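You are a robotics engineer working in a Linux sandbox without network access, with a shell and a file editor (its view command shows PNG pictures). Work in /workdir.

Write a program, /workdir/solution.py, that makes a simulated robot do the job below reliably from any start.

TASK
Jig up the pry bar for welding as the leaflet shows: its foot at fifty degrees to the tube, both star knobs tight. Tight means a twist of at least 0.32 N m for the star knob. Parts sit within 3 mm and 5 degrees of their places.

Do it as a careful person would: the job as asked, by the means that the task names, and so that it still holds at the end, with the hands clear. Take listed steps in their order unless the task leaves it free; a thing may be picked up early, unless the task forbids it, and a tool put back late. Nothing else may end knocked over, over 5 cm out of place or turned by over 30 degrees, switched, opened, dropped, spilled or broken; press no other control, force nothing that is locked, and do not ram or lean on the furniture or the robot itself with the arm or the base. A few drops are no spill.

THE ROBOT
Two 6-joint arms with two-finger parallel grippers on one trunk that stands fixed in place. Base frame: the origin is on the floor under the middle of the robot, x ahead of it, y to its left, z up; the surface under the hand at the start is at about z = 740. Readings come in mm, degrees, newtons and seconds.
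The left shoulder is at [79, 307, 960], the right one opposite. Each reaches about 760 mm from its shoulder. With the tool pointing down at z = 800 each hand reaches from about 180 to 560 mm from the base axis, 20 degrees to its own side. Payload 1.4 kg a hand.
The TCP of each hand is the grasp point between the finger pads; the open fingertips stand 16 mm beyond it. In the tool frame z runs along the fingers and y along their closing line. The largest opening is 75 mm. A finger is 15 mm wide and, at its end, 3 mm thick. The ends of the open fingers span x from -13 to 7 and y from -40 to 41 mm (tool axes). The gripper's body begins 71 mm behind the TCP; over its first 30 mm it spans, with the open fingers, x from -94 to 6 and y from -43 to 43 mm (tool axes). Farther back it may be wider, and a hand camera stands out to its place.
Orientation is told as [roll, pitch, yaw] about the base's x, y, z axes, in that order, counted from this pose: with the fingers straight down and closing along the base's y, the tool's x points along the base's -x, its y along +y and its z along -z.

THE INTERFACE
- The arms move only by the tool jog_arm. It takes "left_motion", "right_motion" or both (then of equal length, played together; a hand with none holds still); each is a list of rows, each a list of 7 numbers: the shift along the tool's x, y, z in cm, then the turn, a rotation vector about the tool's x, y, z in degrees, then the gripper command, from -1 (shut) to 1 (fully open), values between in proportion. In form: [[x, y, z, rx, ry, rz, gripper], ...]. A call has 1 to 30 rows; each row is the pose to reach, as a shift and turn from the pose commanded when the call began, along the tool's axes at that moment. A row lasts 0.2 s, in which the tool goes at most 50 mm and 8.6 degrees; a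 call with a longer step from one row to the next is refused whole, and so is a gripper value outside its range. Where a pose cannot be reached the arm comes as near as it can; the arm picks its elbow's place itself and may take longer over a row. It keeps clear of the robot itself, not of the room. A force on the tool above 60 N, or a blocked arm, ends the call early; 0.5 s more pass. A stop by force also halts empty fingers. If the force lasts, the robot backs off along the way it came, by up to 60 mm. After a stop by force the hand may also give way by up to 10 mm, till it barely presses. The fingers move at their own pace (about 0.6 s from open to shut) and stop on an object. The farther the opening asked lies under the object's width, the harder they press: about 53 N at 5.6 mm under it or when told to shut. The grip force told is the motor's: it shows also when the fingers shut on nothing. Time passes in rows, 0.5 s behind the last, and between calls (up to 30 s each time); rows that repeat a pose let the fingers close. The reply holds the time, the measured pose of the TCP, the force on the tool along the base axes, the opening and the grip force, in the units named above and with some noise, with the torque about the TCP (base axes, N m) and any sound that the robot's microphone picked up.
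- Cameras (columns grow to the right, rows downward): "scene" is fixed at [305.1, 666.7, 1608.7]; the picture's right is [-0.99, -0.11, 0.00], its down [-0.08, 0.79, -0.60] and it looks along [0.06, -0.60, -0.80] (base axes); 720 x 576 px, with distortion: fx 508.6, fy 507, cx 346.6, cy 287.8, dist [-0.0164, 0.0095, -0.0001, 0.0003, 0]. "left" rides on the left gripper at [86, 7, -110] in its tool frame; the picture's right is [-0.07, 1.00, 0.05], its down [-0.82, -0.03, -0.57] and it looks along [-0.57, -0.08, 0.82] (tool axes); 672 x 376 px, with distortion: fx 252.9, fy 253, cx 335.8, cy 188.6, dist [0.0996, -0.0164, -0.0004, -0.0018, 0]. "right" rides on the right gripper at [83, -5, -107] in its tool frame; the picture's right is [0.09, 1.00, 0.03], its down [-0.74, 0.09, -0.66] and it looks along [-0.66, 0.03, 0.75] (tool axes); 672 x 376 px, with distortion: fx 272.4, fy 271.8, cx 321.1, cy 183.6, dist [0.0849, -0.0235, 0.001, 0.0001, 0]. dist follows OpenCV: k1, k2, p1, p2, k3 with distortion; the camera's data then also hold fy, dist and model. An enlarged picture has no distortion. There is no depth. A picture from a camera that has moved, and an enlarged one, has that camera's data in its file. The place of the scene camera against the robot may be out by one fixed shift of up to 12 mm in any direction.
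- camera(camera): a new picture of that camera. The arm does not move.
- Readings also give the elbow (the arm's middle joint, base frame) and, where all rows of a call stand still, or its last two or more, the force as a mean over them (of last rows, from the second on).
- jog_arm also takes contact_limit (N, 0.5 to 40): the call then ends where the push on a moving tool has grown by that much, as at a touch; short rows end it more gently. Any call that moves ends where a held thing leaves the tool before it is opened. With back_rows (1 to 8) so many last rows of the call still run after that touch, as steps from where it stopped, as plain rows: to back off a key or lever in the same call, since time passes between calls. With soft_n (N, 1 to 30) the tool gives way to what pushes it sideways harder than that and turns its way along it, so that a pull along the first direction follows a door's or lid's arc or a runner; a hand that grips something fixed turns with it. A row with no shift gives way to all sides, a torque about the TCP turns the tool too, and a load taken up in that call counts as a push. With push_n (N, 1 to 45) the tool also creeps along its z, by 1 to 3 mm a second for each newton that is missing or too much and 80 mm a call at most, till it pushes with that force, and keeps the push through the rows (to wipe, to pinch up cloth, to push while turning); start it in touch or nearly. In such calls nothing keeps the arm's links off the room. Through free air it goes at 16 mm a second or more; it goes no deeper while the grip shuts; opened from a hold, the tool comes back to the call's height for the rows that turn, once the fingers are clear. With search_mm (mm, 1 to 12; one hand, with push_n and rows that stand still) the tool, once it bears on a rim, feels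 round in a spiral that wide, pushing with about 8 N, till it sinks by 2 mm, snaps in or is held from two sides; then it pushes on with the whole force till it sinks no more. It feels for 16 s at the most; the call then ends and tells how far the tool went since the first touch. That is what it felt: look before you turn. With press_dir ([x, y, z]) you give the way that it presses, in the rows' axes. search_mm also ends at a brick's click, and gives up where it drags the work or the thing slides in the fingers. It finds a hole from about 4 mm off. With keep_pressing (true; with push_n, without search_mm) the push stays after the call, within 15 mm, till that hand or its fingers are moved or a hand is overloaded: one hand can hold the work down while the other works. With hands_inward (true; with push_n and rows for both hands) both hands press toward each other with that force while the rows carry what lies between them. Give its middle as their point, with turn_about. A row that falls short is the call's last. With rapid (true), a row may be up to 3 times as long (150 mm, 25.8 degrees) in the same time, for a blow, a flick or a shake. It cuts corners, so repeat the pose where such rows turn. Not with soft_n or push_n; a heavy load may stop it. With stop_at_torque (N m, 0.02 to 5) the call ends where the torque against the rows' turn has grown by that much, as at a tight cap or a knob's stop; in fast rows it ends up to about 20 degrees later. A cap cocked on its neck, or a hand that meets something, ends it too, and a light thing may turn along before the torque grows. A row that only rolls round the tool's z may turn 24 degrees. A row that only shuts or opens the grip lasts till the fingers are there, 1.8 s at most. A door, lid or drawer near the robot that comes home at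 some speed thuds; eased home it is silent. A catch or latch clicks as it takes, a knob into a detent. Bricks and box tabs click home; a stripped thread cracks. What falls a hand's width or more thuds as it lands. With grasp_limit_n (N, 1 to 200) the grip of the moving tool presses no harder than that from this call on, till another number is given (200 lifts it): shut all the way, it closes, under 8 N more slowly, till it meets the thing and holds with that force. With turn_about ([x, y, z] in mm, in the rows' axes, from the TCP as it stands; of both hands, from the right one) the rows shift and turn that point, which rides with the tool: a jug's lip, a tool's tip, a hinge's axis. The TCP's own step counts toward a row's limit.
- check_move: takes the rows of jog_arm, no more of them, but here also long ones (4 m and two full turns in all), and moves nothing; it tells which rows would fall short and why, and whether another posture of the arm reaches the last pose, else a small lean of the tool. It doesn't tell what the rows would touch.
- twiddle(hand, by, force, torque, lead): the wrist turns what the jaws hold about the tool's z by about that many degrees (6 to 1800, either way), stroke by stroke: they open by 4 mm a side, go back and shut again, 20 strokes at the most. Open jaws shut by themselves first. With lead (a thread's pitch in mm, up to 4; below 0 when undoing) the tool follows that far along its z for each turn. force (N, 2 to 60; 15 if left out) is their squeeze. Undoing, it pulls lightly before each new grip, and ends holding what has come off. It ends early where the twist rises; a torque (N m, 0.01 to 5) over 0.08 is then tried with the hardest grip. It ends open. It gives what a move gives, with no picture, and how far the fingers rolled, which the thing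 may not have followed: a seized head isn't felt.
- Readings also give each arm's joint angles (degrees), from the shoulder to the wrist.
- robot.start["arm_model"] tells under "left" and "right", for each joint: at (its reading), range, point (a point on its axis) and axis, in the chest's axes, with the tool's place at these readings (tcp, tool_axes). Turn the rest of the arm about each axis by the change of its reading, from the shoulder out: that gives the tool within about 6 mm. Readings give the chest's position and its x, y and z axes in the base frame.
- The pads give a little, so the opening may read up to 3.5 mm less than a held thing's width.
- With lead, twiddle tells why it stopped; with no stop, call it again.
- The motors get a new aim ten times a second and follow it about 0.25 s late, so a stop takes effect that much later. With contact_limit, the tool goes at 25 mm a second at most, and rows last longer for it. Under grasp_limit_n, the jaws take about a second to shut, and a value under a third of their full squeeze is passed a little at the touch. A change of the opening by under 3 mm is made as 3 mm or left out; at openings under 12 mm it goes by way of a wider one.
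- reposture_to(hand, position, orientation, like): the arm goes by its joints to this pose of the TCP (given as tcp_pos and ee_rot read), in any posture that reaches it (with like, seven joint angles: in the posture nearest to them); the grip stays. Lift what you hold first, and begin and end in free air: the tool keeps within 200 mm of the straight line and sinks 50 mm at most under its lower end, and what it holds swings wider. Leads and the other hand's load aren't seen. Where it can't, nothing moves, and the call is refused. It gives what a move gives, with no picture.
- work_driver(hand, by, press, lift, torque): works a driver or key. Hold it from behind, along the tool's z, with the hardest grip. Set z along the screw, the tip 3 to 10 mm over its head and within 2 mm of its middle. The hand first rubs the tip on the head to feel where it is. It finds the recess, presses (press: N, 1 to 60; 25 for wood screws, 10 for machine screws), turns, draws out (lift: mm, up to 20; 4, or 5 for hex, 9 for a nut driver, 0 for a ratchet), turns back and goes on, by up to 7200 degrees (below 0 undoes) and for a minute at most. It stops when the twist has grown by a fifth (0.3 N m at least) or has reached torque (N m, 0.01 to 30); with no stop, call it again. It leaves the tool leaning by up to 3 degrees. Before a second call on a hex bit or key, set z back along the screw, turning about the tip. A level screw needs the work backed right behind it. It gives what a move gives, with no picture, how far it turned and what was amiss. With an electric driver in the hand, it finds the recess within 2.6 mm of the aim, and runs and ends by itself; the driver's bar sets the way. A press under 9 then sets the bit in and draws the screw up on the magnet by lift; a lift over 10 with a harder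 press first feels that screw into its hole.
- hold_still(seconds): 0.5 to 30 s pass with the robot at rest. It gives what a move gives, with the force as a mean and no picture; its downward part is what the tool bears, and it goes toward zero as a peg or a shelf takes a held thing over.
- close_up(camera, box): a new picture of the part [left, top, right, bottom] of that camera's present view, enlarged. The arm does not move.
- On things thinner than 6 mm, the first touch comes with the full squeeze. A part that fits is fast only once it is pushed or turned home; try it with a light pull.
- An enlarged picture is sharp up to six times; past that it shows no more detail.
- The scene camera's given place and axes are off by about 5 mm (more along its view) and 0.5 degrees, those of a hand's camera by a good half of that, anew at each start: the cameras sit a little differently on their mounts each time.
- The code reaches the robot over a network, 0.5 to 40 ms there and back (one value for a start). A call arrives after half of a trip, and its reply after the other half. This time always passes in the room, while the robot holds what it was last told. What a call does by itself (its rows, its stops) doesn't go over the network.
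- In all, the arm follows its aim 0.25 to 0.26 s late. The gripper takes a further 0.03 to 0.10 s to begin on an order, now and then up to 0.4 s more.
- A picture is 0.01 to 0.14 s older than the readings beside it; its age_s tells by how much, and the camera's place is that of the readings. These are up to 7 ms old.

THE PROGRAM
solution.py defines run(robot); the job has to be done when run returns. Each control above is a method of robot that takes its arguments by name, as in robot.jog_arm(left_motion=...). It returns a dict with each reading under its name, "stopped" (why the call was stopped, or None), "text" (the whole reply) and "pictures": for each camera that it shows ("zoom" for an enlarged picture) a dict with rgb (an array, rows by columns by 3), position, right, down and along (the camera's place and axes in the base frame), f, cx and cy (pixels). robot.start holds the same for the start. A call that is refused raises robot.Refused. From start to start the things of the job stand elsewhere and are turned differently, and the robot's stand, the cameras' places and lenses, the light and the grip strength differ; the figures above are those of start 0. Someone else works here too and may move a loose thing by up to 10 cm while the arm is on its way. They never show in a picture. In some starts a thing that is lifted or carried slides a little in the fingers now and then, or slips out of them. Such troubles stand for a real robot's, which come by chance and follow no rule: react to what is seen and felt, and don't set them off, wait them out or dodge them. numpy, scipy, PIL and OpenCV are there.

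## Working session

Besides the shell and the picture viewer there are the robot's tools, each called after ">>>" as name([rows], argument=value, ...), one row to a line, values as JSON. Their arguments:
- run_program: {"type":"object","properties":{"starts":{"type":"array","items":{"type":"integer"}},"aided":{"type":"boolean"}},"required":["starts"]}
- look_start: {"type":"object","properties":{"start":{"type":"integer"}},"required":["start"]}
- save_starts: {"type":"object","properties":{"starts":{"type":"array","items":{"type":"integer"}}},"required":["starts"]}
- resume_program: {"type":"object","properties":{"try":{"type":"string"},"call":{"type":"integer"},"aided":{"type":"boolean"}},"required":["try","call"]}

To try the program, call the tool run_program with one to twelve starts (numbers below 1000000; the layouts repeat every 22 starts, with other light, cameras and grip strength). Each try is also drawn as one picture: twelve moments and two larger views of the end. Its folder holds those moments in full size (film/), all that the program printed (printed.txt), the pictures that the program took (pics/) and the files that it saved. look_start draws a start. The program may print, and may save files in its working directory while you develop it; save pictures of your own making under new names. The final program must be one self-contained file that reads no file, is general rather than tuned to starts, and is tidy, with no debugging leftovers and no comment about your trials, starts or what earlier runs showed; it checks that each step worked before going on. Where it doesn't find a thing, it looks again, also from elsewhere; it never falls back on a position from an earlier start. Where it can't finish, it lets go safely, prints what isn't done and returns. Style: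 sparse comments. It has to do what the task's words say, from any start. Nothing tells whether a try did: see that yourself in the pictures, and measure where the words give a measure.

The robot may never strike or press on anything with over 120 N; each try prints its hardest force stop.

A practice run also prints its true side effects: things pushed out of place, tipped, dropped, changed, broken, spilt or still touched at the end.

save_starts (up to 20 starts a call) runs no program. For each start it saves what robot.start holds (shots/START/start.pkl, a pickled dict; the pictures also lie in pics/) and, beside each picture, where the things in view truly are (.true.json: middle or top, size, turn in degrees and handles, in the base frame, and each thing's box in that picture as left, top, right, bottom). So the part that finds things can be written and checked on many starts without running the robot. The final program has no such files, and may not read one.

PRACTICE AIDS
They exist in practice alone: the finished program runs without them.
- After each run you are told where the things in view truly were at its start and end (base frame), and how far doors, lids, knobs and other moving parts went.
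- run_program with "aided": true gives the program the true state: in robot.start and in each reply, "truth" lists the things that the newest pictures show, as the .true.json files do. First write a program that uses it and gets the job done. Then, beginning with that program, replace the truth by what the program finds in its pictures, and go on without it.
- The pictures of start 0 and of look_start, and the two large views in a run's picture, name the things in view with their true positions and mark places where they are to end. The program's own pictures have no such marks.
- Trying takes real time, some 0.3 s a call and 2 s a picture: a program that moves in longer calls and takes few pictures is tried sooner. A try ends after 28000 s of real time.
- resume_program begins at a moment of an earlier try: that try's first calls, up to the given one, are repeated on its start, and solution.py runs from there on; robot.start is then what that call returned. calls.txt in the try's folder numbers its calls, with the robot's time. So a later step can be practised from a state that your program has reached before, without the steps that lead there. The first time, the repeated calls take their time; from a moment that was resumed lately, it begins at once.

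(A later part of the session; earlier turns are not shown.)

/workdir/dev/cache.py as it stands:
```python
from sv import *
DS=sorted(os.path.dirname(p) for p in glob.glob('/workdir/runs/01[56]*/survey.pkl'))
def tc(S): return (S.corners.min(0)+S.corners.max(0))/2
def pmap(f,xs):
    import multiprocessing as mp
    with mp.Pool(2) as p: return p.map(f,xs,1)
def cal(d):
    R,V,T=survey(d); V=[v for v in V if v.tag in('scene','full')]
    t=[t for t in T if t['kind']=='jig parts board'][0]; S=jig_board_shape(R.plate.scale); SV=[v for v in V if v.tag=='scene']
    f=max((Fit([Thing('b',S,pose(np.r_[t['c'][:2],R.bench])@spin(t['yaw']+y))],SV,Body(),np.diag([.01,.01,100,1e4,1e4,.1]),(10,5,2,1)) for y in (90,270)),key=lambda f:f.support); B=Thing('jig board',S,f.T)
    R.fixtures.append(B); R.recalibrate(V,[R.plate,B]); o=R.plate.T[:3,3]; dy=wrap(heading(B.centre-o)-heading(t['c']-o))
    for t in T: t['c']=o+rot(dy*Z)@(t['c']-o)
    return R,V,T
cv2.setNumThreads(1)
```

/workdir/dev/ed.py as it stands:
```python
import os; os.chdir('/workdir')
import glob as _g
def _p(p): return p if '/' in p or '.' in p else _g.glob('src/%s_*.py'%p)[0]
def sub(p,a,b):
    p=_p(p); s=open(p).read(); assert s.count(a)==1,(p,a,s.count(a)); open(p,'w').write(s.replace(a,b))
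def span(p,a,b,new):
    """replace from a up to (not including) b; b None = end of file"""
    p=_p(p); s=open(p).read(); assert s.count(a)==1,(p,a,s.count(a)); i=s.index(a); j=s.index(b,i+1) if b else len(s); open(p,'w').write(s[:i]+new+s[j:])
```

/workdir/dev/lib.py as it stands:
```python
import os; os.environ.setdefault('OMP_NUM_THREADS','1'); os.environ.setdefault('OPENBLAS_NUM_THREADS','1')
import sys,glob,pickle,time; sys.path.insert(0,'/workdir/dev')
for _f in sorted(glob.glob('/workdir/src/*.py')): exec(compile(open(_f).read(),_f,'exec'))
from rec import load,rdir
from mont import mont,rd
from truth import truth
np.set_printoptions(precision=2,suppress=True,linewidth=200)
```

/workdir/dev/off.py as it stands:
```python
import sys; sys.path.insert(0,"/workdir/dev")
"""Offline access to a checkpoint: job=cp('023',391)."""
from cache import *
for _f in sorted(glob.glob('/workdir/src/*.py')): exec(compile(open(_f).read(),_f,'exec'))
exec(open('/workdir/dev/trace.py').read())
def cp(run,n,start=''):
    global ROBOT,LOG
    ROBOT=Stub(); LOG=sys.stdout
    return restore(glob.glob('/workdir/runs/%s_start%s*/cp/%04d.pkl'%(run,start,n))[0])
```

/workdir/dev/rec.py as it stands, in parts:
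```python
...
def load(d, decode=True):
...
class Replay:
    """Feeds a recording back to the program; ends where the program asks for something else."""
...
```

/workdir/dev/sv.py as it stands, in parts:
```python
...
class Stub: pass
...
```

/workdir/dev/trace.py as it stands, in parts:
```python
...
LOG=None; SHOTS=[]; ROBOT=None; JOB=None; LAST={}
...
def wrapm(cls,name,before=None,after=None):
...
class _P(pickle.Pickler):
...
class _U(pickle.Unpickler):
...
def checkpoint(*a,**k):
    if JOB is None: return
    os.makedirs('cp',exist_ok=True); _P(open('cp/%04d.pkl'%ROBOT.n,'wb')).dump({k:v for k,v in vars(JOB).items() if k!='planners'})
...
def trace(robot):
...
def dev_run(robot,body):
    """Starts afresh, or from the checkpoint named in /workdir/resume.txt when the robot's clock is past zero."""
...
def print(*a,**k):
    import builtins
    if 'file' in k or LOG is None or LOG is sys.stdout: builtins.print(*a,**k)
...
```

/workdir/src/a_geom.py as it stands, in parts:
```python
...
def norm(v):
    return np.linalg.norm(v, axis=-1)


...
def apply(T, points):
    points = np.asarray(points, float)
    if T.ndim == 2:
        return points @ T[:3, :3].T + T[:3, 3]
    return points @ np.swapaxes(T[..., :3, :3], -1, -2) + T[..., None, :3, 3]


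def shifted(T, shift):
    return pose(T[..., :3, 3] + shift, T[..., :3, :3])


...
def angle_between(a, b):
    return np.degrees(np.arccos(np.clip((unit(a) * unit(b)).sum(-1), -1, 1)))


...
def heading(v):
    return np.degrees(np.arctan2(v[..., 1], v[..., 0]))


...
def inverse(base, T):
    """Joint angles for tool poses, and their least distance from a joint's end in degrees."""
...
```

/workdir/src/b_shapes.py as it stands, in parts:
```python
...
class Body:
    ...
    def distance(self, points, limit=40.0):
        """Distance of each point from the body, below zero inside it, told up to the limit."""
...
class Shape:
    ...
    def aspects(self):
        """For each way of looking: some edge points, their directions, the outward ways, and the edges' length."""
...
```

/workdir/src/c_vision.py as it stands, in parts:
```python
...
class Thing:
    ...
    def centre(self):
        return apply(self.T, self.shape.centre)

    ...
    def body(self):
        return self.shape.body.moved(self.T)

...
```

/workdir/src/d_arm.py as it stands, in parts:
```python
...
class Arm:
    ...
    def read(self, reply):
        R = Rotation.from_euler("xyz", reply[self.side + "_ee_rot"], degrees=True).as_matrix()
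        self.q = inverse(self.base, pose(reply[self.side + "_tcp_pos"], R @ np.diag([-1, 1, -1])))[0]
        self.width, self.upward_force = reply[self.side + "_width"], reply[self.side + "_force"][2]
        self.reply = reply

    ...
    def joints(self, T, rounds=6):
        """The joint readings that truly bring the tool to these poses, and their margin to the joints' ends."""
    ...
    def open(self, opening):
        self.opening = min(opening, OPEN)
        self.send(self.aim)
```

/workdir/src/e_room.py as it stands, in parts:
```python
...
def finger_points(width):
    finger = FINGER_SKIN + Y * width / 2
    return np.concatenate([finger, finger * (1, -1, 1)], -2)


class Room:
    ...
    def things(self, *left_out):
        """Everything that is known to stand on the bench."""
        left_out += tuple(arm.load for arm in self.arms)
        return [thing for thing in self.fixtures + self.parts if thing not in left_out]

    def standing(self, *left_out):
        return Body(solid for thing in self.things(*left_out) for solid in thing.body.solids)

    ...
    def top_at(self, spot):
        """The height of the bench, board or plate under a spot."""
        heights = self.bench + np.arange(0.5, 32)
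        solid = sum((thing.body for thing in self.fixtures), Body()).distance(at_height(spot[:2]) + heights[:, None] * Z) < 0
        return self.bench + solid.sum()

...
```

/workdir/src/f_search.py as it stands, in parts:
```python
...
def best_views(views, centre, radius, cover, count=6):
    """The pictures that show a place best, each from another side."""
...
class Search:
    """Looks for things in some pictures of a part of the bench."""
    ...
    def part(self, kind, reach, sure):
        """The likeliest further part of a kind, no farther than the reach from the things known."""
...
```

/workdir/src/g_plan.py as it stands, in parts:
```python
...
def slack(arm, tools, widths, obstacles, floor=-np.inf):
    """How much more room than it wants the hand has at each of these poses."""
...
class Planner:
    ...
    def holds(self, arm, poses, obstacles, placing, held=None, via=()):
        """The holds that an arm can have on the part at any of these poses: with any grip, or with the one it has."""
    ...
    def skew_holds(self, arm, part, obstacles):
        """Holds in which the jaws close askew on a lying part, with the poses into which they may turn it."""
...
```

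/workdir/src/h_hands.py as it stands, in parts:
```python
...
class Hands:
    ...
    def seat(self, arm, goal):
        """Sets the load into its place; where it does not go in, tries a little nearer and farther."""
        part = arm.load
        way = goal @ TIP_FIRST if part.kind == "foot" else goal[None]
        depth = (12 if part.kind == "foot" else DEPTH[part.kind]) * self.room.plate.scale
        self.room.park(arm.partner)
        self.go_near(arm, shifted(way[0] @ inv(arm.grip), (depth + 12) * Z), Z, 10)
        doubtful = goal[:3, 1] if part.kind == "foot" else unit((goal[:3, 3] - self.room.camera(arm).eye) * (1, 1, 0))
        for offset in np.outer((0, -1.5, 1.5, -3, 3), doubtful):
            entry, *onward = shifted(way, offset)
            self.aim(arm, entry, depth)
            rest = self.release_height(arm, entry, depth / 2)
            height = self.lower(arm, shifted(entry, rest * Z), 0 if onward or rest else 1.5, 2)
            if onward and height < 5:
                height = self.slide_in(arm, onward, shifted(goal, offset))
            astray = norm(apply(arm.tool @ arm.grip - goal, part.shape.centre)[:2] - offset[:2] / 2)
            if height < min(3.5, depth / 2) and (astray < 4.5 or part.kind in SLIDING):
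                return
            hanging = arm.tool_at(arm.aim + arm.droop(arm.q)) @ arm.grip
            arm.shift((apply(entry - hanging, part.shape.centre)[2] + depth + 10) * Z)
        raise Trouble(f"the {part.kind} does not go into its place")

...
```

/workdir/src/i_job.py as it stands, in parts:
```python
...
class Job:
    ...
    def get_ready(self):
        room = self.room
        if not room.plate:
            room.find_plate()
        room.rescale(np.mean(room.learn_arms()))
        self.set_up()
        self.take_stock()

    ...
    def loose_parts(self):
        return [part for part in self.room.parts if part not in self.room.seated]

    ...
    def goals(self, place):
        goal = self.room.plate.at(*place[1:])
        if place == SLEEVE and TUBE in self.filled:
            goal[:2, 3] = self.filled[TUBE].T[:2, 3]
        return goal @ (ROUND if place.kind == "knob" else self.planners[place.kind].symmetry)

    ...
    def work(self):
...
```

```bash
cd /workdir && for f in runs/03[3-9]*/log.txt runs/04*/log.txt; do awk -v f=$(echo $f | cut -d/ -f2) '/ seat /{k=($4=="knob")} / pick /{k=0} k&&/aimed/{e=$0; sub(/.*E\[/,"",e); sub(/\].*/,"",e)} k&&/lowered|BLOCKED/{s=$0; sub(/\] \[.*/,"",s); sub(/.*\[/,"",s); split(s,a," "); n=gsub("/","/"); print a[3], f, $1, "n=" n, "xy",a[1],a[2], "E", e}' $f; done | sort -g > /tmp/kn.txt; wc -l /tmp/kn.txt; cut -d' ' -f1 /tmp/kn.txt | tr '\n' ' '; echo; awk '$1>1.2' /tmp/kn.txt | sed 's/  */ /g'; ls runs/046_start117/cp | head -12; ls -d runs/03*/cp | tr '\n' ' ' | sed 's/runs\///g; s/\/cp//g'
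```

```text
133 /tmp/kn.txt
-1.6 -1.5 -1.4 -1.3 -1.3 -1.3 -1.2 -1.1 -1. -0.9 -0.9 -0.9 -0.8 -0.8 -0.8 -0.7 -0.7 -0.7 -0.6 -0.5 -0.5 -0.5 -0.4 -0.4 -0.4 -0.4 -0.4 -0.4 -0.4 -0.4 -0.4 -0.3 -0.3 -0.3 -0.3 -0.3 -0.2 -0.2 -0.1 -0.1 -0. -0. 0. 0.1 0.1 0.2 0.2 0.3 0.3 0.3 0.3 0.3 0.4 0.4 0.4 0.4 0.5 0.6 0.7 0.7 0.7 0.7 0.7 0.7 0.8 0.8 0.8 0.8 0.8 0.8 0.8 0.9 0.9 0.9 0.9 0.9 0.9 1. 1. 1. 1. 1. 1. 1. 1. 1.1 1.1 1.1 1.1 1.1 1.1 1.1 1.2 1.2 1.2 1.2 1.3 1.3 1.3 1.4 1.4 1.4 1.4 1.4 1.4 1.5 1.5 1.5 1.7 1.7 1.7 1.7 2. 2.7 2.7 2.9 2.9 4. 4.3 4.6 4.6 4.8 4.9 4.9 5.2 5.2 5.2 5.2 5.3 5.5 5.5 6.1 6.3 
1.3 037_start57 765 n=5 xy 0.7 1.1 E -0.6 1.6 1.9
1.3 038_start79 730 n=5 xy -0.6 -0.2 E -0.8 -0.3 0.7
1.3 046_start115 928 n=4 xy 0.3 0.6 E 1.4 -1.2 0.7
1.4 038_start50 794 n=3 xy 0.4 0.2 E 0.6 0.6 2.9
1.4 038_start71 932 n=4 xy 0.5 -0.3 E -0.1 0.6 0. 
1.4 038_start73 882 n=6 xy -0.8 0.2 E 0.1 -0.8 0.3
1.4 039_start106 874 n=5 xy -0.9 0.3 E 0.1 0.2 0.8
1.4 039_start84 934 n=4 xy 0.4 0.3 E -0.3 -1. 0.2
1.4 041_start101 828 n=5 xy -0.8 -0.2 E 0.1 0.4 1.7
1.5 038_start77 922 n=4 xy -0.5 -0.3 E 0.3 0.3 -2.7
1.5 039_start84 1011 n=4 xy -0.2 1.1 E -0.4 -0.4 0.8
1.5 046_start117 1074 n=4 xy -0.4 0.2 E -0.8 -0.2 0.5
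1.7 038_start81 1118 n=4 xy 0.8 1.2 E -0.7 -0. 0.3
1.7 039_start100 743 n=7 xy 0. -1.3 E 0.6 -0.6 2. 
1.7 039_start93 890 n=5 xy 3.7 -7.8 E 3.3 0.1 -0.3
1.7 046_start110 910 n=6 xy -0.2 -1.3 E 0.6 0.2 0.7
2. 033_start62 1073 n=6 xy -1.6 0.4 E 0.3 -0.2 1.2
2.7 039_start106 940 n=7 xy -0.9 2.5 E -0.5 -2.7 1.6
2.7 046_start115 802 n=6 xy 1.6 0.6 E 1.1 -1.2 -1.6
2.9 046_start115 875 n=6 xy -0.2 -0.6 E 1.7 -0.7 0.7
2.9 046_start115 910 n=6 xy 4. 7.3 E 1.8 -0.6 -0. 
4. 039_start88 826 n=8 xy 0.8 -2.6 E -0.3 0.1 0.2
4.3 037_start44 903 n=6 xy -3.1 1.4 E 0.1 -0.3 0.6
4.6 033_start49 1078 n=6 xy -4.4 6.6 E 2. -1.1 0.2
4.6 039_start100 781 n=6 xy 2.1 1.4 E 2.7 -1.4 1.2
4.8 039_start93 835 n=6 xy -4.2 -0.7 E 0.8 0.8 -0.4
4.9 033_start49 1097 n=5 xy -1.5 3.5 E 1.4 -1.5 1. 
4.9 039_start100 804 n=5 xy 2.8 2. E 2.9 -1.5 0.1
5.2 038_start81 1076 n=6 xy -1.9 5.1 E 0.5 0.2 1.3
5.2 038_start81 980 n=6 xy 4.8 3.3 E 0.1 -0.1 1.5
5.2 046_start102 877 n=6 xy 4.2 -3.4 E -1.6 -1.9 1. 
5.2 046_start115 894 n=7 xy 3.1 4.6 E 1.9 -0.3 0.3
5.3 039_start100 654 n=6 xy -2.8 -1.4 E 2.1 -1. 0.7
5.5 038_start81 1002 n=6 xy 2.8 5.8 E -0.5 0. 1.1
5.5 039_start64 795 n=6 xy -4.5 -1.2 E 2.6 -0.3 1.1
6.1 038_start81 1095 n=7 xy -3.5 5.7 E 1.1 0.4 0.7
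6.3 039_start64 814 n=7 xy -7.1 -2.1 E 2.5 -0.1 0.7
0095.pkl
0109.pkl
0139.pkl
0153.pkl
0171.pkl
0191.pkl
0210.pkl
0232.pkl
0249.pkl
0250.pkl
0251.pkl
0294.pkl
030_start65 031_start44 031_start48 031_start52 031_start53 032_start48 032_start54 032_start58 032_start60 033_start44 033_start46 033_start49 033_start51 033_start58 035_start57 037_start44 037_start69 037_start70 037_start75 038_start71 038_start73 039_start82 039_start93 039_start97 
```

```bash
cd /workdir && python - <<'E'
exec(open('/workdir/dev/ed.py').read())
sub('h','for offset in np.outer((0, -1.5, 1.5, -3, 3), doubtful):','for attempt, offset in enumerate(np.outer((0, -1.5, 1.5, -3, 3), doubtful)):')
sub('h','if height < min(3.5, depth / 2) and','if height < min(3.5, depth * (0.35 + 0.04 * attempt)) and')
E
grep -v "see \|  jig " runs/046_start117/log.txt | awk '($1>=245 && $1<=330)' | cut -c1-200 | sed 's/  */ /g'; cd dev; cat > whyc.py <<'E'
"""whyc.py RUN START CALL kind: why a part has no route at a checkpoint"""
exec(open('/workdir/dev/off.py').read())
np.set_printoptions(precision=1,suppress=True,linewidth=170)
job=cp(sys.argv[1],int(sys.argv[3]),sys.argv[2]); R=room=job.room
k=sys.argv[4]; pl=job.planners[k]
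for p in [p for p in job.loose_parts() if p.kind==k]:
  print(k,p.centre.round(1),'tilt',round(angle_between(p.T[:3,2],Z)),'low',(apply(p.T,p.shape.corners)[:,2].min()-R.top_at(p.centre)).round(1),'bench',round(R.bench),[round(norm((p.centre-a.base-a.error[6:9])[:2])) for a in R.arms],'scale',R.plate.scale)
  print([(t.kind,float(t.body.distance(apply(p.T,p.shape.skin),200).min().round())) for t in R.things(p) if t.body.distance(apply(p.T,p.shape.skin),200).min()<100])
  ob=R.standing(p)+R.trunk
  for arm in R.arms:
    print(arm.side,'starts',len(pl.holds(arm,p.T@pl.symmetry,ob,False)),'skew',len(pl.skew_holds(arm,p,ob)),'ends',[len(pl.holds(arm,job.goals(place),ob,True)) for step in STEPS for place in step if place.kind==k and place not in job.filled])
    T=((p.T@pl.symmetry)[:,None]@pl.grips).reshape(-1,4,4); W=np.tile(pl.widths,len(pl.symmetry))
    i=np.flatnonzero((T[:,2,2]<.1)&(inverse(arm.base,T)[1]>-25))
    if not len(i): continue
    T,W=T[i],W[i]; q,m=arm.joints(T); sl=slack(arm,T,W+PLAY,ob,R.bench); m2=arm.joints(shifted(T,(DEPTH[k]+12)*Z))[1]
    sc=np.minimum(np.minimum(m,m2+2)-.5,sl+.5)
    for j in np.argsort(-sc)[:4]:
        pts=apply(T[j],np.vstack([finger_points(W[j]+PLAY),PALM_SKIN,arm.fitting_points])); t=min(R.things(p),key=lambda t:t.body.distance(pts).min())
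        print('  ',arm.side,'m %.1f %.1f slack %.1f lean %d'%(m[j],m2[j],sl[j],angle_between(T[j,:3,2],-Z)),q[j].round(),t.kind,apply(inv(T[j]),pts[t.body.distance(pts).argmin()]).round(),'tip',apply(inv(p.T)@T[j],TIP*Z))
E
python whyc.py 046 117 249 chill; python whyc.py 046 117 294 chill
```

```text
 249 402 LOOKED [ 629. -233. 765.] 79 missing []
 249 402 TROUBLE no chill can be brought to its place
 250 402 DRAG right chill [ 629. -233. 765.]
 250 402 TROUBLE the chill is out of reach
 251 402 DRAG right chill [ 629. -233. 765.]
 251 402 TROUBLE the chill is out of reach
 294 499 STOCK boards 1 missing []
 294 499 TROUBLE no chill can be brought to its place
 295 499 pick chill right cost 3.4 lean 29 [ 629. -233. 765.] [-5. -0. 18.] [ 0.5 0. -0.9]
 305 527 grasped 28.4 of 29.7 [ 0.1 2.1 -1.5]
 308 529 seat chill right lean 30
 324 538 aimed [-0.6 0.4 15.7] [ 0.1 0.3 -0.3] E[-0.1 -0.1 -0.2] t0/1
 329 543 lowered 11.7/1.4 7.2/0.5 4.2/0.9 0.7/0.9 -0.2/1.8 [-0.1 0.9 -0.2] [0.2, -0.5, 1.8]
chill [ 628.9 -232.9  764.7] tilt 1 low -12.3 bench 742 [782, 576] scale 0.9336090333076491
[('plate', 79.0), ('board', -8.0), ('strap', 89.0), ('strap', 36.0)]
left starts 0 skew 0 ends [0]
   left m -24.2 -23.8 slack -7.6 lean 59 [-43.  92.  14.  13.   1.  -1.] plate [  97.    7. -128.] tip [1.1 1.9 9. ]
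   left m -24.2 -23.8 slack -7.4 lean 59 [-43.  93.  14.  13.   1.  -1.] plate [  94.   20. -129.] tip [1.1 1.9 5.8]
   left m -24.7 -24.0 slack -20.1 lean 59 [-43.  94.  14.  11.   1.  -1.] plate [  83.   18. -136.] tip [ 1.1  1.9 -7.3]
   left m -25.7 -21.7 slack -28.5 lean 89 [-52. 110.  14. -34. -23.  88.] plate [  84.   -4. -105.] tip [5.5 0.7 1.4]
right starts 27 skew 12 ends [0]
   right m 15.8 14.9 slack 4.0 lean 29 [  5.  64.  55.  34. -11. -24.] board [ 6. 22. 15.] tip [-0.9  0.9  8.1]
   right m 11.5 10.2 slack 4.0 lean 29 [  4.  68.  47.  43. -18. -39.] board [  6. -22.  15.] tip [-1.1  0.6  8.1]
   right m 17.9 17.0 slack 3.9 lean 29 [ 6. 62. 59. 30. -3. -9.] board [ 6. 22. 15.] tip [-0.6  1.1  8.1]
   right m 18.0 17.2 slack 3.8 lean 29 [ 8. 62. 60. 29.  5.  5.] board [ 6. 22. 15.] tip [-0.3  1.2  8.1]
chill [ 628.7 -233.1  764.8] tilt 1 low -12.2 bench 742 [783, 576] scale 0.9336090333076491
[('plate', 79.0), ('board', -8.0), ('strap', 88.0), ('strap', 36.0)]
left starts 0 skew 0 ends [80]
   left m -23.9 -23.5 slack -6.4 lean 60 [-42.  93.  14.  12.   4.   1.] plate [  97.    7. -128.] tip [1.1 1.9 9. ]
   left m -24.0 -23.5 slack -8.7 lean 60 [-42.  93.  14.  12.   4.   1.] plate [  86.   20. -117.] tip [1.1 1.9 5.8]
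   left m -24.5 -23.7 slack -21.3 lean 60 [-42.  94.  14.  11.   4.   1.] plate [  75.   17. -124.] tip [ 1.1  1.9 -7.3]
   left m -25.4 -25.0 slack -4.4 lean 60 [-45.  92.  14.  14. -11.  -8.] pin [  98.   -4. -127.] tip [0.6 2.1 9. ]
right starts 24 skew 13 ends [60]
   right m 5.8 3.8 slack 4.1 lean 29 [  3.  73.  35.  53. -22. -52.] board [ 6. 22. 15.] tip [-1.2  0.3  8.1]
   right m 13.3 12.1 slack 4.0 lean 29 [  4.  66.  50.  40. -17. -36.] board [ 6. 22. 15.] tip [-1.1  0.6  8.1]
   right m 17.0 16.1 slack 3.9 lean 29 [  5.  63.  58.  32.  -9. -21.] board [ 6. 22. 15.] tip [-0.9  0.9  8.1]
   right m 18.6 17.7 slack 3.9 lean 29 [ 7. 61. 61. 28. -1. -6.] board [ 6. 22. 15.] tip [-0.6  1.1  8.1]
```

```bash
cd /workdir/dev && cat > /tmp/q6.py <<'E'
exec(open('/workdir/dev/off.py').read())
np.set_printoptions(precision=1,suppress=True,linewidth=170)
for n in (249,294):
    job=cp('046',n,'117'); R=job.room
    g=job.goals([p for p in STEPS[0] if p.kind=='chill'][0])[0]
    print(n,'goal',g[:3,3])
    for t in R.things(): print('  ',t.kind,t.centre.round(),'yaw',round(heading(t.T[:3,0])),'tilt',round(angle_between(t.T[:3,2],Z)),'merit %.2f'%t.merit,t.body.distance(g[None,:3,3]+10*Z,300).round())
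E
python /tmp/q6.py | grep -v "pin\|saddle\|strap\|knob"; head -8 ../runs/046_start117/log.txt | cut -c1-150; grep "STOCK" ../runs/046_start104/log.txt; sed -n '/^class Search/,$p' ../src/f_search.py
```

```text
249 goal [492.1  31.5 766.5]
   plate [539.  56. 754.] yaw -95 tilt 0 merit 0.00 [10.]
   leaflet [837.  70. 876.] yaw 0 tilt 0 merit 0.00 [249.]
   board [ 504. -276.  750.] yaw -9 tilt 0 merit 0.64 [204.]
   block [ 398. -389.  762.] yaw -19 tilt 23 merit 0.89 [300.]
   tube [494.  93. 776.] yaw -94 tilt 15 merit 0.75 [-8.]
   chill [ 629. -233.  765.] yaw -105 tilt 1 merit 0.93 [283.]
   foot [517. 319. 771.] yaw 101 tilt 0 merit 0.92 [219.]
   sleeve [532. 398. 765.] yaw 25 tilt 1 merit 0.84 [300.]
294 goal [492.1  31.5 766.5]
   plate [539.  56. 754.] yaw -95 tilt 0 merit 0.00 [10.]
   leaflet [837.  70. 876.] yaw 0 tilt 0 merit 0.00 [249.]
   board [ 504. -276.  750.] yaw -9 tilt 0 merit 0.72 [204.]
   block [ 399. -389.  762.] yaw -19 tilt 23 merit 0.89 [300.]
   chill [ 629. -233.  765.] yaw -107 tilt 1 merit 0.93 [281.]
   foot [516. 320. 772.] yaw 101 tilt 0 merit 0.92 [220.]
   sleeve [531. 398. 766.] yaw 30 tilt 1 merit 0.84 [300.]
   tube [542. 458. 773.] yaw 164 tilt 1 merit 0.92 [300.]
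  95  155 STOCK boards 1 missing []
  95  155 tie scale 1.001 yaw -0.4 [-2.  2.  2.]
  96  155  pick saddle right cost 2.5 lean 29 [ 472. -210.  772.] [-6. 23. 34.] [ 0.5  0.  -0.9]
 100  201     see saddle r 0.68 [0.7 0.7] d [-0.9  0.3  0.1] [-0.   0.1 -0.1] sc 1.9 L E[-0.3  0.5  0.7] t0/0
 103  203     see saddle r 0.68 [0.7 0.7] d [-0.2  0.2  0.1] [ 0. -0.  0.] sc 3.6 L E[-0.6  0.3  0.7] t0/0
 106  206   grasped 6.1 of 7.0 [-0.3  0.7 -1. ]
 109  207     see saddle r 0.71 [0.7 0.7] d [-0.   0.1  0. ] [-0.7 -0.1  0.4] sc 3.7 L E[-0.8  0.9  1.7] t1/1
 109  207  seat saddle right lean 29
 103  212 STOCK boards 2 missing ['knob']
 291  623 STOCK boards 2 missing []
class Search:
    """Looks for things in some pictures of a part of the bench."""

    def __init__(self, room, views, area=AREA):
        self.room, self.views = room, views
        low, high = at_height(area[0], room.bench - 4), at_height(area[1], room.bench + 104)
        self.evidence = Evidence(views, low, high, room.leaflet.body)
        for thing in room.things(room.leaflet):
            self.evidence.explain(thing)

    def within(self, reach, height=-9.0):
        """A test for spots that lie over or near the things known so far."""
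        known, bench = self.room.standing(self.room.leaflet), self.room.bench

        def test(spots):
            near = known.distance(at_height(spots[:, :2], bench + 10), reach + 1) < reach
            return near & (np.minimum(known.distance(spots, 15), spots[:, 2] - bench) > height) if height > 0 else near

        return test

    def proposals(self, kind, shape, reach):
        """Sets of rough poses: at blobs of the thing's colour, at dark holes, and along level edges."""
        room, evidence, wanted = self.room, self.evidence, self.within(reach)
        if kind in COLOURS:
            for spot in evidence.blobs(COLOURS[kind], shape.radius, wanted, 10):
                yield resting_poses(room, shape, spot, 3 + shape.radius / 7, int(4 * shape.radius ** 2))
        if shape.mouths:
            for spot in evidence.blobs(hollow, 14, self.within(reach, 10), 20):
                R = rot(room.rng.normal(0, 6, (2000, 3))) @ rot(room.rng.uniform(0, 360, (2000, 1)) * Z)
                yield pose(spot + room.rng.normal(0, (1.5, 1.5, 4), (2000, 3)) - R @ shape.mouths[1], R)
        rests = [T for T, tilt in shape.rests if tilt > 12] + [np.eye(4)]
        flips = turned(np.eye(4), np.array([0 * X, 180 * X, 180 * Y, 180 * Z]), shape.centre)
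        for T in evidence.level_poses(shape, rests, room.bench + np.r_[-4, 45], wanted, 12, room.rng):
            yield T @ flips
        if kind not in COLOURS:
            for spot in evidence.blobs(dusky, min(shape.radius, 50), self.within(reach, 10), 8):
                yield resting_poses(room, shape, spot, 3 + shape.radius / 7, 15000)

    def part(self, kind, reach, sure):
        """The likeliest further part of a kind, no farther than the reach from the things known."""
        room, shape = self.room, self.room.shapes[kind]
        best, known = Thing(kind, shape, room.plate.T), room.standing()
        for poses in self.proposals(kind, shape, reach):
            thing = match(room, kind, shape, poses, self.views, known)
            if 0.45 < thing.merit < 0.85:
                again = match(room, kind, shape, resting_poses(room, shape, thing.centre, 7, 6000), self.views, known)
                thing = max(thing, again, key=MERIT)
            best = max(best, thing, key=MERIT)
            if best.merit > sure:
                break
        return best

    def board(self, shapes, sure):
        """Finds a board, of one of these shapes, that lies flat on the bench."""
        room, known = self.room, self.room.standing()
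        for _ in range(3):
            found = []
            for shape in shapes:
                heights = room.bench + np.r_[-6, 6]
                seeds = self.evidence.level_poses(shape, [np.eye(4)], heights, self.within(400), 4, room.rng)
                for T, turn in itertools.product(seeds, (0, 180)):
                    board = Thing("board", shape, pose(at_height(T[:2, 3], room.bench)) @ spin(heading(T[:3, 0]) + turn))
                    views = best_views(self.views, board.centre, 120, known)
                    fit = Fit([board], views, known, FLAT, (10, 5, 2), [3.0 * bool(view.arm) for view in views])
                    board.T, board.merit = fit.T, fit.found.sum() / (fit.expected.sum() + 1000)
                    found += [board] * int(board.merit > sure)
            if found:
                return self.accept(max(found, key=MERIT), room.fixtures)
        return None

    def accept(self, thing, among):
        among.append(thing)
        self.evidence.explain(thing)
        return thing

    def parts(self, sure):
        """Adds the missing parts that it is sure of; returns the best guesses for the others."""
        guesses = []
        for reach in (150, 400):
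            guesses = []
            for kind in missing_kinds(self.room):
                if not any(guess.kind == kind for guess in guesses):
                    thing = self.part(kind, reach, sure)
                    self.accept(thing, self.room.parts) if thing.merit > sure else guesses.append(thing)
        return guesses


def missing_kinds(room):
    return [kind for kind, count in KIT.items() for _ in range(count - sum(part.kind == kind for part in room.parts))]
```

```bash
cd /workdir; cat > solution.py <<'E'
exec(open('/workdir/dev/lib.py').read()); exec(open('/workdir/dev/trace.py').read())
def body(job):
    def stop(s,part): checkpoint(); raise RuntimeError('DEV LIMIT')
    Job.loosen=stop
    wrapm(Job,'accept',lambda s,part,place:part.kind=='chill' and stop(s,part))
    job.work()
def run(robot): dev_run(robot,body)
E
sed -n '/^def plausible/,/^def match/p' src/f_search.py
```

```text
def plausible(shape, floor, known, centre):
    """A penalty for poses that sink into something or hang in the air."""
    near = known.between(centre, centre + Z, shape.radius + 60)
    probes = shape.skin[distinct(shape.skin, 30, shape.radius / 2.5)]

    def penalty(poses):
        points = apply(poses, probes)
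        lowest = np.minimum(points[..., 2] - floor, near.distance(points, 20)).min(1)
        return 0.02 * np.maximum(-lowest - 3, 0) + 0.005 * np.clip(lowest - 5, 0, 15)

    return penalty


def resting_poses(room, shape, spot, leeway, count):
    """Random poses near a spot, most of them lying flat on whatever is there."""
    rng = room.rng
    rests, tilts = (np.array(column) for column in zip(*shape.rests))
    R = rests[rng.choice(len(rests), count, p=tilts / tilts.sum()), :3, :3]
    R[::4], R[1::4] = rot(rng.normal(0, 300, (len(R[::4]), 3))), np.eye(3)
    R[::3] = rot(rng.normal(0, 10, (len(R[::3]), 3))) @ R[::3]
    R = rot(rng.uniform(0, 360, (count, 1)) * Z) @ R
    poses = pose(spot + rng.normal(0, leeway, (count, 3)) - R @ shape.centre, R)
    lowest = (poses[:, 2, :3] @ shape.corners.T).min(1) + poses[:, 2, 3]
    poses[1::2, 2, 3] += room.top_at(spot) - lowest[1::2]
    return poses


def match(room, kind, shape, poses, views, known):
```

>>> run_program(starts=[104], aided=true)

```text
start 104: the program ran to its end; ended at 318 s after 189 calls; force stops 0; side effects: none; picture: runs/047_start104/film.png
truly, at the start (base frame, mm): jig plate middle [535.0, 84.0, 782.0], turned -103.0 degrees; stop pin middle [289.0, -321.0, 762.0], turned 178.0 degrees; stop pin middle [352.0, -125.0, 762.0], turned -11.0 degrees; stop pin middle [301.0, -254.0, 762.0], turned -162.0 degrees; tube saddle middle [316.0, -179.0, 760.0], turned -163.0 degrees; clamp strap middle [472.0, -193.0, 777.0], turned -13.0 degrees; tube saddle middle [402.0, -208.0, 766.0], turned 167.0 degrees; clamp strap middle [535.0, -208.0, 777.0], turned -13.0 degrees; copper chill block middle [420.0, -130.0, 759.0], turned 49.0 degrees; angle block middle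 [496.0, -319.0, 765.0], turned -13.0 degrees; handle tube middle [611.0, 494.0, 775.0], turned 160.0 degrees; steel sleeve middle [654.0, 434.0, 769.0], turned 18.0 degrees; forged bar foot middle [483.0, 399.0, 774.0], turned 60.0 degrees; star knob middle [613.0, 375.0, 763.0], turned -137.0 degrees; star knob middle [686.0, 344.0, 763.0], turned 7.0 degrees; jig parts board middle [455.0, -267.0, 766.0], turned -13.0 degrees
truly, at the end (base frame, mm): jig plate middle [535.0, 84.0, 782.0], turned -103.0 degrees; stop pin middle [289.0, -321.0, 762.0], turned 178.0 degrees; stop pin middle [352.0, -125.0, 762.0], turned -11.0 degrees; stop pin middle [301.0, -254.0, 762.0], turned -162.0 degrees; clamp strap middle [476.0, -201.0, 777.0], turned -16.0 degrees; tube saddle middle [496.0, 128.0, 774.0], turned -104.0 degrees; clamp strap middle [538.0, -219.0, 777.0], turned -17.0 degrees; copper chill block middle [427.0, -136.0, 759.0], turned 45.0 degrees; angle block middle [493.0, -328.0, 765.0], turned -16.0 degrees; handle tube middle [611.0, 494.0, 775.0], turned 160.0 degrees; steel sleeve middle [654.0, 434.0, 769.0], turned 18.0 degrees; forged bar foot middle [483.0, 399.0, 774.0], turned 60.0 degrees; star knob middle [613.0, 375.0, 763.0], turned -137.0 degrees; star knob middle [686.0, 344.0, 763.0], turned 7.0 degrees; leaflet middle [816.0, 96.0, 878.0], turned -103.0 degrees; bar parts board middle [595.0, 423.0, 752.0], turned -101.0 degrees
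```

```bash
cd /workdir && grep -v "see \|  jig " runs/047_start104/log.txt | cut -c1-160 | sed 's/  */ /g'; N=$(ls runs/047_start104/cp | tail -1 | cut -c1-4); cd dev; python whyc.py 047 104 $N chill
```

```text
 103 208 LOOKED [690. 351. 766.] 40 missing []
 103 208 STOCK boards 2 missing []
 103 208 tie scale 1.003 yaw -0.2 [1. 7. 0.]
 104 208 pick saddle left cost 1.7 lean 0 [ 317. -172. 766.] [ 6. 24. 37.] [ 0. 0. -1.]
 114 241 grasped 7.0 of 7.5 [-0.5 -0.3 -0.4]
 117 242 seat saddle left lean 1
 125 249 aimed [ 0.3 -0.5 22.7] [-0.3 -0.2 -0.1] E[-0.9 -0.8 2. ] t0/0
 132 256 lowered 20.1/0.1 15.4/-1.3 13.4/0.2 10.2/0.6 5.3/-0.8 2.9/0.3 1.5/2.3 [ 0.4 -0.2 1.5] [0.9, -2.3, 5.6]
 137 259 misfit saddle 1.6 mm 0.6 deg [-0.2 -0.5 1.5] E[-0.4 -0.7 1.9] t1/0
 138 259 pick saddle left cost 10.2 lean 29 [ 402. -201. 772.] [-0. 21. 32.] [-0. 0.3 -1. ]
 148 284 grasped 33.0 of 37.2 [ 1.7 -1.7 1.5]
 151 286 TROUBLE the saddle is not where it was
 155 286 hand over from left
 159 293 TROUBLE the saddle has turned in the fingers
 159 293 seat saddle left lean 18
 178 307 aimed [-0.7 0. 14.7] [-0. 0.1 0. ] E[0.6 0.3 1. ] t0/0
 183 315 lowered 11.4/0.3 8.8/1.2 4.0/-0.1 2.1/0.6 0.8/-0.7 [-0.5 0.3 0.8] [-6.4, 1.8, -2.4]
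 188 318 misfit saddle 1.3 mm 0.9 deg [ 0.1 -0.6 1.2] E[-0.6 -0.7 1.6] t1/0
 189 318 CRASH DEV LIMIT
 189 318 END cpu 90 mem 334 2 0
chill [ 420.  -122.3  764.1] tilt 3 low -13.6 bench 740 [559, 395] scale 1.000565002656237
[('plate', 17.0), ('board', -9.0), ('strap', 39.0), ('pin', 42.0), ('tube', 83.0)]
left starts 32 skew 16 ends [0]
   left m 16.6 15.7 slack 4.6 lean 26 [-47.  62.  57.  38.  18.  35.] board [  6. -23.  15.] tip [-1.1 -0.6  8.8]
   left m 19.8 19.0 slack 4.2 lean 27 [-49.  59.  63.  31.  11.  20.] board [  6. -23.  15.] tip [-0.9 -0.9  8.8]
   left m 21.2 20.4 slack 3.9 lean 27 [-50.  58.  66.  27.   3.   6.] board [  6. -23.  15.] tip [-0.6 -1.1  8.8]
   left m 20.9 20.1 slack 3.7 lean 28 [-52.  58.  66.  28.  -6.  -8.] board [  6. -23.  15.] tip [-0.3 -1.2  8.8]
right starts 65 skew 17 ends [0]
   right m 33.5 32.7 slack 6.2 lean 3 [ 29.  44.  91.  44.  -4. -50.] board [  6. -23.  15.] tip [ 0.  -0.   8.5]
   right m 36.9 36.2 slack 6.2 lean 3 [ 30.  40.  98.  41.  -4. -78.] board [ 6. 23. 15.] tip [ 0.  -0.   8.5]
   right m 35.1 34.3 slack 6.2 lean 3 [ 30.  42.  94.  43.  -4. -64.] board [ 6. 23. 15.] tip [ 0.  -0.   8.5]
   right m 32.1 31.3 slack 6.2 lean 3 [ 28.  45.  88.  45.  -4. -36.] board [  6. -23.  15.] tip [ 0.  -0.   8.5]
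```

```bash
cd /workdir/dev && cat sv.py | head -30; cat > /tmp/q6.py <<'E'
exec(open('/workdir/dev/off.py').read())
np.set_printoptions(precision=1,suppress=True,linewidth=170)
job=cp('047',103,'104'); R=job.room
for t in R.things(): print('  ',t.kind,t.centre.round(),'yaw',round(heading(t.T[:3,0])),'tilt',round(angle_between(t.T[:3,2],Z)),'merit %.2f'%t.merit, apply(inv(R.plate.T),t.centre))
ROBOT=Stub(); M=collections.defaultdict(list)
for d in sorted(glob.glob('/workdir/runs/*/cp')):
    try: D=_U(open(sorted(glob.glob(d+'/*.pkl'))[0],'rb')).load()
    except Exception as e: continue
    for p in D['room'].parts: M[p.kind].append(round(float(p.merit),2))
for k,v in M.items(): print(k,len(v),sorted(set(v))[:10],np.median(v))
E
python /tmp/q6.py; sed -n '/def paint_share/,/^class\|^def/p' ../src/c_vision.py; grep -n "^COLOURS" -A8 ../src/*.py | cut -c1-170
```

```text
from lib import *
from rec import *
class Stub: pass
def survey(d):
    """Room, views and truth (in the room's frame) of a recorded survey."""
    D=pickle.load(open(d+'/survey.pkl','rb')); L=load(d,False); r=Stub(); r.start=dict(L[0][2],pictures={k:dict(p,rgb=cv2.imdecode(p['rgb'],1)) for k,p in L[0][2]['pictures'].items()})
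    R=Room(r); R.scene.T=D['scene']; R.plate=Plate(*D['plate']); R.fixtures=[R.plate,Thing('leaflet',leaflet_shape(D.get('lscale',1)),D['leaflet'])]; R.leaflet=R.fixtures[1]; R.bench=R.plate.T[2,3]-PLATE_TOP*R.plate.scale
    for a,s in zip(R.arms,D['arms']): a.error=s['error'] if len(s['error'])==len(ERROR_SPREAD) else a.error; a.sightings=s['sightings']
    for a in R.arms: a.calibrate(R.plate.T[:3,3])
    V=[]
    for v in D['views']:
        for a,q,w in zip(R.arms,v['qs'],v['ws']): a.q,a.width=q,w
        arm={a.side:a for a in R.arms}.get(v['side'])
        w=View(dict(v,rgb=cv2.imdecode(v['png'],1)),R.camera(arm).T,sum((a.body(fittings=a is not arm) for a in R.arms),TRUNK)); w.tag=v['tag']; w.arm=arm; V.append(w)
        if arm: w.q,w.width=arm.q,arm.width
    fs=[]
    for a in R.arms:
        a.note_fingers([v for v in V if v.tag=='finger' and v.arm is a and v.width>70]); a.error*=0; a.calibrate(R.plate.T[:3,3],.015); fs.append(a.calibrate(R.plate.T[:3,3],.015))
    R.fs=np.array(fs)*R.plate.scale*400; R.rescale(np.mean(fs))
    for v in V: v.T=v.arm.tool_at(v.q)@v.arm.mount() if v.arm else R.scene.T
    T=[]
    for _,_,r in L[::-1]:
        for t in r.get('truth',[]):
            if not any(o['name']==t['name'] and norm(np.subtract(o['centre'],t['centre']))<12 for o in T): T.append(dict(t))
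    pl=[t for t in T if t['name']=='jig plate'][0]; s=pl['size'][0]/400
    M=R.plate.T@inv(pose(np.add(pl['centre'],[0,0,-15.7*s]))@spin(pl['yaw']))
    K={'stop pin':'pin','tube saddle':'saddle','clamp strap':'strap','copper chill block':'chill','angle block':'block','handle tube':'tube','steel sleeve':'sleeve','forged bar foot':'foot','star knob':'knob'}
    for t in T: t['c']=apply(M,t['centre']); t['kind']=K.get(t['name'],t['name'])
    R.true_scale=s
    return R,V,T
   plate [536.  91. 753.] yaw -103 tilt 0 merit 0.00 [  0.    0.  -13.3]
   leaflet [804. 106. 876.] yaw -14 tilt 0 merit 0.00 [-75.4 258.3 109.3]
   board [ 455. -260.  749.] yaw 77 tilt 0 merit 0.59 [359.7   0.  -17.7]
   board [580. 434. 746.] yaw 169 tilt 0 merit 0.37 [-345.1  -33.6  -20.4]
   block [ 496. -312.  770.] yaw -13 tilt 0 merit 0.88 [401.7  51.5   3.5]
   strap [ 535. -201.  780.] yaw -13 tilt 0 merit 0.82 [284.2  64.7  13.8]
   strap [ 473. -187.  780.] yaw -13 tilt 0 merit 0.86 [284.2   0.6  13.7]
   saddle [ 402. -201.  772.] yaw 167 tilt 0 merit 0.82 [314.4 -64.6   5.1]
   saddle [ 317. -172.  766.] yaw -163 tilt 0 merit 0.82 [ 305.2 -154.8   -0.7]
   pin [ 288. -314.  768.] yaw 30 tilt 1 merit 0.84 [ 449.7 -150.7    1.3]
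   pin [ 301. -247.  768.] yaw 82 tilt 1 merit 0.82 [ 381.9 -153.1    1.4]
   pin [ 352. -118.  767.] yaw -157 tilt 0 merit 0.82 [ 243.9 -132.5    0.9]
   tube [486. 124. 795.] yaw -105 tilt 16 merit 0.82 [-22.  -55.9  28.5]
   knob [615. 382. 768.] yaw -136 tilt 1 merit 0.81 [-302.1   12.     1. ]
   chill [ 420. -122.  764.] yaw 64 tilt 3 merit 0.81 [233.3 -65.2  -2.4]
   foot [485. 406. 776.] yaw 60 tilt 1 merit 0.75 [-296.  -120.     9.4]
   sleeve [658. 442. 766.] yaw -96 tilt 1 merit 0.82 [-369.8   40.9   -0.5]
   knob [689. 350. 767.] yaw -173 tilt 0 merit 0.68 [-287.1   91.1    0.4]
block 29 [0.78, 0.79, 0.8, 0.81, 0.83, 0.84, 0.85, 0.86, 0.87, 0.88] 0.89
strap 58 [0.78, 0.8, 0.81, 0.82, 0.83, 0.84, 0.85, 0.86, 0.87, 0.88] 0.84
saddle 58 [0.76, 0.77, 0.78, 0.79, 0.8, 0.81, 0.82, 0.83, 0.84, 0.85] 0.825
pin 87 [0.73, 0.74, 0.75, 0.77, 0.78, 0.79, 0.8, 0.81, 0.82, 0.83] 0.81
tube 29 [0.71, 0.72, 0.75, 0.77, 0.79, 0.82, 0.84, 0.85, 0.88, 0.89] 0.92
knob 57 [0.68, 0.7, 0.71, 0.72, 0.73, 0.74, 0.75, 0.76, 0.77, 0.78] 0.77
chill 29 [0.81, 0.83, 0.84, 0.85, 0.86, 0.87, 0.88, 0.89, 0.9, 0.92] 0.87
foot 29 [0.74, 0.75, 0.81, 0.83, 0.84, 0.85, 0.86, 0.87, 0.88, 0.89] 0.89
sleeve 29 [0.72, 0.73, 0.77, 0.78, 0.79, 0.8, 0.81, 0.82, 0.83, 0.84] 0.83
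    def paint_share(self, views, cover):
        """How much of what the pictures show in the thing's place has its colour."""
        if self.kind not in COLOURS:
            return 1.0
        points, shares = apply(self.T, self.shape.filling[0][:60]), [0.0]
        for view in views:
            pixels = view.project(points)
            seen = view.inside(pixels) & ~(cover + view.robot_body).hides(points, view.eye)
            shares += list(COLOURS[self.kind](lookup(view.rgb, pixels))[seen])
        return np.mean(shares)

    def sight(self, view, T, cover, reach):
        shape = self.shape
        i, outward = shape.visible(apply(inv(T), view.eye))
        points = apply(T, shape.points[i] - outward * EDGE_BLEED * (self.kind != "finger"))
        tangents = shape.tangents[i] @ T[:3, :3].T
        lengths = shape.lengths[i] * norm(np.cross(tangents, unit(points - view.eye)))
        seen = view.inside(view.project(points), 4) & ~cover.hides(apply(self.T, shape.points[i]), view.eye)
        if seen.sum() < 3:
            return None
        offers = view.edges(points[seen], tangents[seen], reach, None, COLOURS.get(self.kind),
                            outward[seen] @ T[:3, :3].T, shape.tinted[i[seen]])
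        return (points[seen], lengths[seen]) + offers


class Plate(Thing):
../src/c_vision.py:250:COLOURS = {
../src/c_vision.py-251-    "finger": lambda rgb: 1 / (1 + (rgb.max(-1) / 80) ** 4),
../src/c_vision.py-252-    "pin": tint((1, -0.6, 0.25, 0.7)),
../src/c_vision.py-253-    "chill": tint((1, 0, 0.25, 0.6), (-0.35, 1, -0.05, 0.15)),
../src/c_vision.py-254-    "strap": tint((-1, 0, 0.0, 0.22), (0, 1, -0.05, 0.1)),
../src/c_vision.py-255-    "saddle": tint((-1, -1, 0.1, 0.4), (0, -1, -0.05, 0.08)),
../src/c_vision.py-256-    "block": tint((-0.7, 1, 0.35, 0.85)),
../src/c_vision.py-257-    "knob": blackish,
../src/c_vision.py-258-}
```

```bash
cd /workdir/dev && sed -n '/^def best_views/,/^def plausible/p' ../src/f_search.py; cat > replay.py <<'E'
"""replay.py RUN_startX: redoes the first survey of a recorded run offline and lists all matches"""
exec(open('/workdir/dev/off.py').read())
from rec import Replay, End
np.set_printoptions(precision=1,suppress=True,linewidth=200)
os.makedirs('/tmp/rp',exist_ok=True); os.chdir('/tmp/rp')
r=trace(Replay('/workdir/runs/'+sys.argv[1],strict=False)); LOG=sys.stdout
_m=match
def match(room,kind,shape,poses,views,known):
    t=_m(room,kind,shape,poses,views,known)
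    if t.merit>0.5 and kind!='leaflet':
        near=best_views(views,t.centre,shape.radius,known); f=Fit([t],near,known,slack=1.0)
        print(kind,t.centre.round(),'%.2f'%t.merit,''.join(v.arm.side[0] if v.arm else 's' for v in near),f.found.round(),f.expected.round(),round(shape.aspects[3].mean()))
    return t
_s=Search.parts
def parts(s,sure):
    checkpoint(); _P(open('/tmp/views_%s_%d.pkl'%(sys.argv[1],ROBOT.n),'wb')).dump((s.room,s.views)); return _s(s,sure)
Search.parts=parts
try: job=Job(r); job.get_ready()
except End as e: print(e)
E
time python replay.py 047_start104 2>&1 | tail -40
```

```text
def best_views(views, centre, radius, cover, count=6):
    """The pictures that show a place best, each from another side."""
    spots = centre + at_height(np.vstack([circle(radius, 6), circle(radius / 2, 6)]))
    ranked, chosen = [], []
    for view in views:
        inside, ray = view.inside(view.project(spots), 6), view.eye - centre
        if inside.any():
            seen = inside & ~(cover + view.robot_body).hides(spots + 25 * unit(ray), view.eye)
            ranked.append((seen.mean() * min(view.f / norm(ray), 1.6) * min(unit(ray)[2] / 0.6, 1) ** 2, view, inside))
    for quality, view, inside in sorted(ranked, key=lambda row: -row[0]):
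        shown = np.any([inside & False] + [other for earlier, other in chosen if norm(earlier.eye - view.eye) < 3], 0)
        if quality > 0.2 and (inside & ~shown).mean() > 0.2:
            chosen.append((view, inside))
    return [view for view, _ in chosen[:count]]


def plausible(shape, floor, known, centre):
tube [486. 124. 795.] 0.82 ss [613. 724.] [703. 819.] 917
knob [690. 351. 766.] 0.51 sllll [147. 103. 127.  52.  56.] [185. 149. 171.  60.  70.] 247
knob [690. 351. 766.] 0.64 sllll [140. 101. 127.  52.  56.] [175. 149. 171.  60.  70.] 247
knob [690. 351. 766.] 0.60 sllll [139. 103. 126.  50.  56.] [175. 149. 171.  60.  70.] 247
knob [615. 382. 768.] 0.80 lslll [138. 156. 161. 139.  50.] [200. 227. 223. 189.  75.] 247
knob [615. 382. 768.] 0.81 lslll [137. 157. 160. 141.  50.] [200. 227. 223. 189.  75.] 247
knob [687. 350. 770.] 0.57 sllll [144. 130.  97.  48.  61.] [196. 194. 158.  56.  89.] 247
knob [690. 351. 766.] 0.62 sllll [146. 103. 126.  51.  56.] [185. 149. 171.  60.  70.] 247
knob [690. 351. 766.] 0.58 sllll [147. 103. 126.  51.  56.] [185. 149. 171.  60.  70.] 247
knob [690. 351. 766.] 0.63 sllll [140. 102. 126.  52.  56.] [175. 149. 171.  60.  70.] 247
knob [690. 351. 766.] 0.66 sllll [140. 102. 126.  52.  56.] [175. 149. 171.  60.  70.] 247
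knob [690. 350. 766.] 0.57 sllll [147. 103. 126.  51.  56.] [185. 149. 171.  60.  70.] 247
knob [690. 350. 766.] 0.59 sllll [147. 103. 127.  51.  55.] [185. 149. 171.  62.  70.] 247
knob [690. 351. 766.] 0.61 sllll [146. 102. 126.  51.  56.] [185. 149. 171.  60.  70.] 247
chill [ 420. -122.  764.] 0.81 sllrrr [90. 89. 75. 50. 63. 30.] [106. 105. 106.  74. 106.  50.] 185
chill [ 420. -122.  764.] 0.80 sllrrr [89. 89. 75. 50. 64. 30.] [106. 105. 106.  74. 106.  50.] 185
foot [485. 406. 776.] 0.75 sllll [367. 158. 291. 188.  66.] [475. 183. 345. 269.  98.] 482
foot [485. 406. 776.] 0.63 sllll [367. 158. 292. 188.  66.] [475. 183. 345. 269.  98.] 482
sleeve [464.  74. 835.] 0.59 s [107.] [144.] 161
sleeve [465.  73. 833.] 0.54 s [94.] [125.] 161
sleeve [517. -29. 781.] 0.58 sr [84. 56.] [113. 109.] 161
sleeve [519. -29. 781.] 0.62 sr [103.  62.] [134. 118.] 161
sleeve [453. -45. 819.] 0.57 s [104.] [144.] 161
sleeve [658. 442. 766.] 0.82 lslll [116. 114. 113.  96. 104.] [129. 133. 129. 137. 137.] 161
sleeve [658. 442. 766.] 0.82 lslll [115. 114. 113.  96. 104.] [129. 133. 129. 137. 137.] 161
knob [690. 351. 766.] 0.60 sllll [139. 102. 126.  53.  56.] [175. 149. 171.  62.  70.] 247
knob [690. 350. 766.] 0.58 sllll [147. 103. 127.  51.  56.] [185. 149. 171.  60.  70.] 247
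knob [690. 351. 766.] 0.61 sllll [146. 102. 125.  53.  56.] [185. 149. 171.  62.  70.] 247
knob [690. 351. 766.] 0.66 sllll [140. 102. 126.  52.  56.] [175. 149. 171.  60.  70.] 247
knob [690. 351. 766.] 0.61 sllll [140. 104. 126.  51.  56.] [175. 149. 171.  62.  70.] 247
knob [690. 351. 766.] 0.64 sllll [147. 103. 126.  52.  56.] [185. 149. 171.  60.  70.] 247
knob [690. 350. 766.] 0.59 sllll [146. 102. 126.  52.  56.] [185. 149. 171.  60.  70.] 247
knob [690. 351. 766.] 0.61 sllll [146. 102. 126.  51.  56.] [185. 149. 171.  60.  70.] 247
knob [689. 350. 767.] 0.64 slll [146. 136. 134. 128.] [188. 182. 183. 173.] 247
knob [689. 350. 767.] 0.62 slll [147. 134. 134. 128.] [188. 182. 183. 173.] 247
knob [689. 350. 767.] 0.61 slll [148. 134. 135. 128.] [188. 182. 183. 173.] 247
knob [689. 350. 767.] 0.68 slll [147. 135. 135. 128.] [188. 182. 183. 173.] 247
 103  208 LOOKED [690. 351. 766.] 40 missing []
 103  208 STOCK boards 2 missing []
 103  208 tie scale 1.003 yaw -0.2 [1. 7. 0.]
real	0m45.012s
user	0m44.200s
sys	0m0.800s
```

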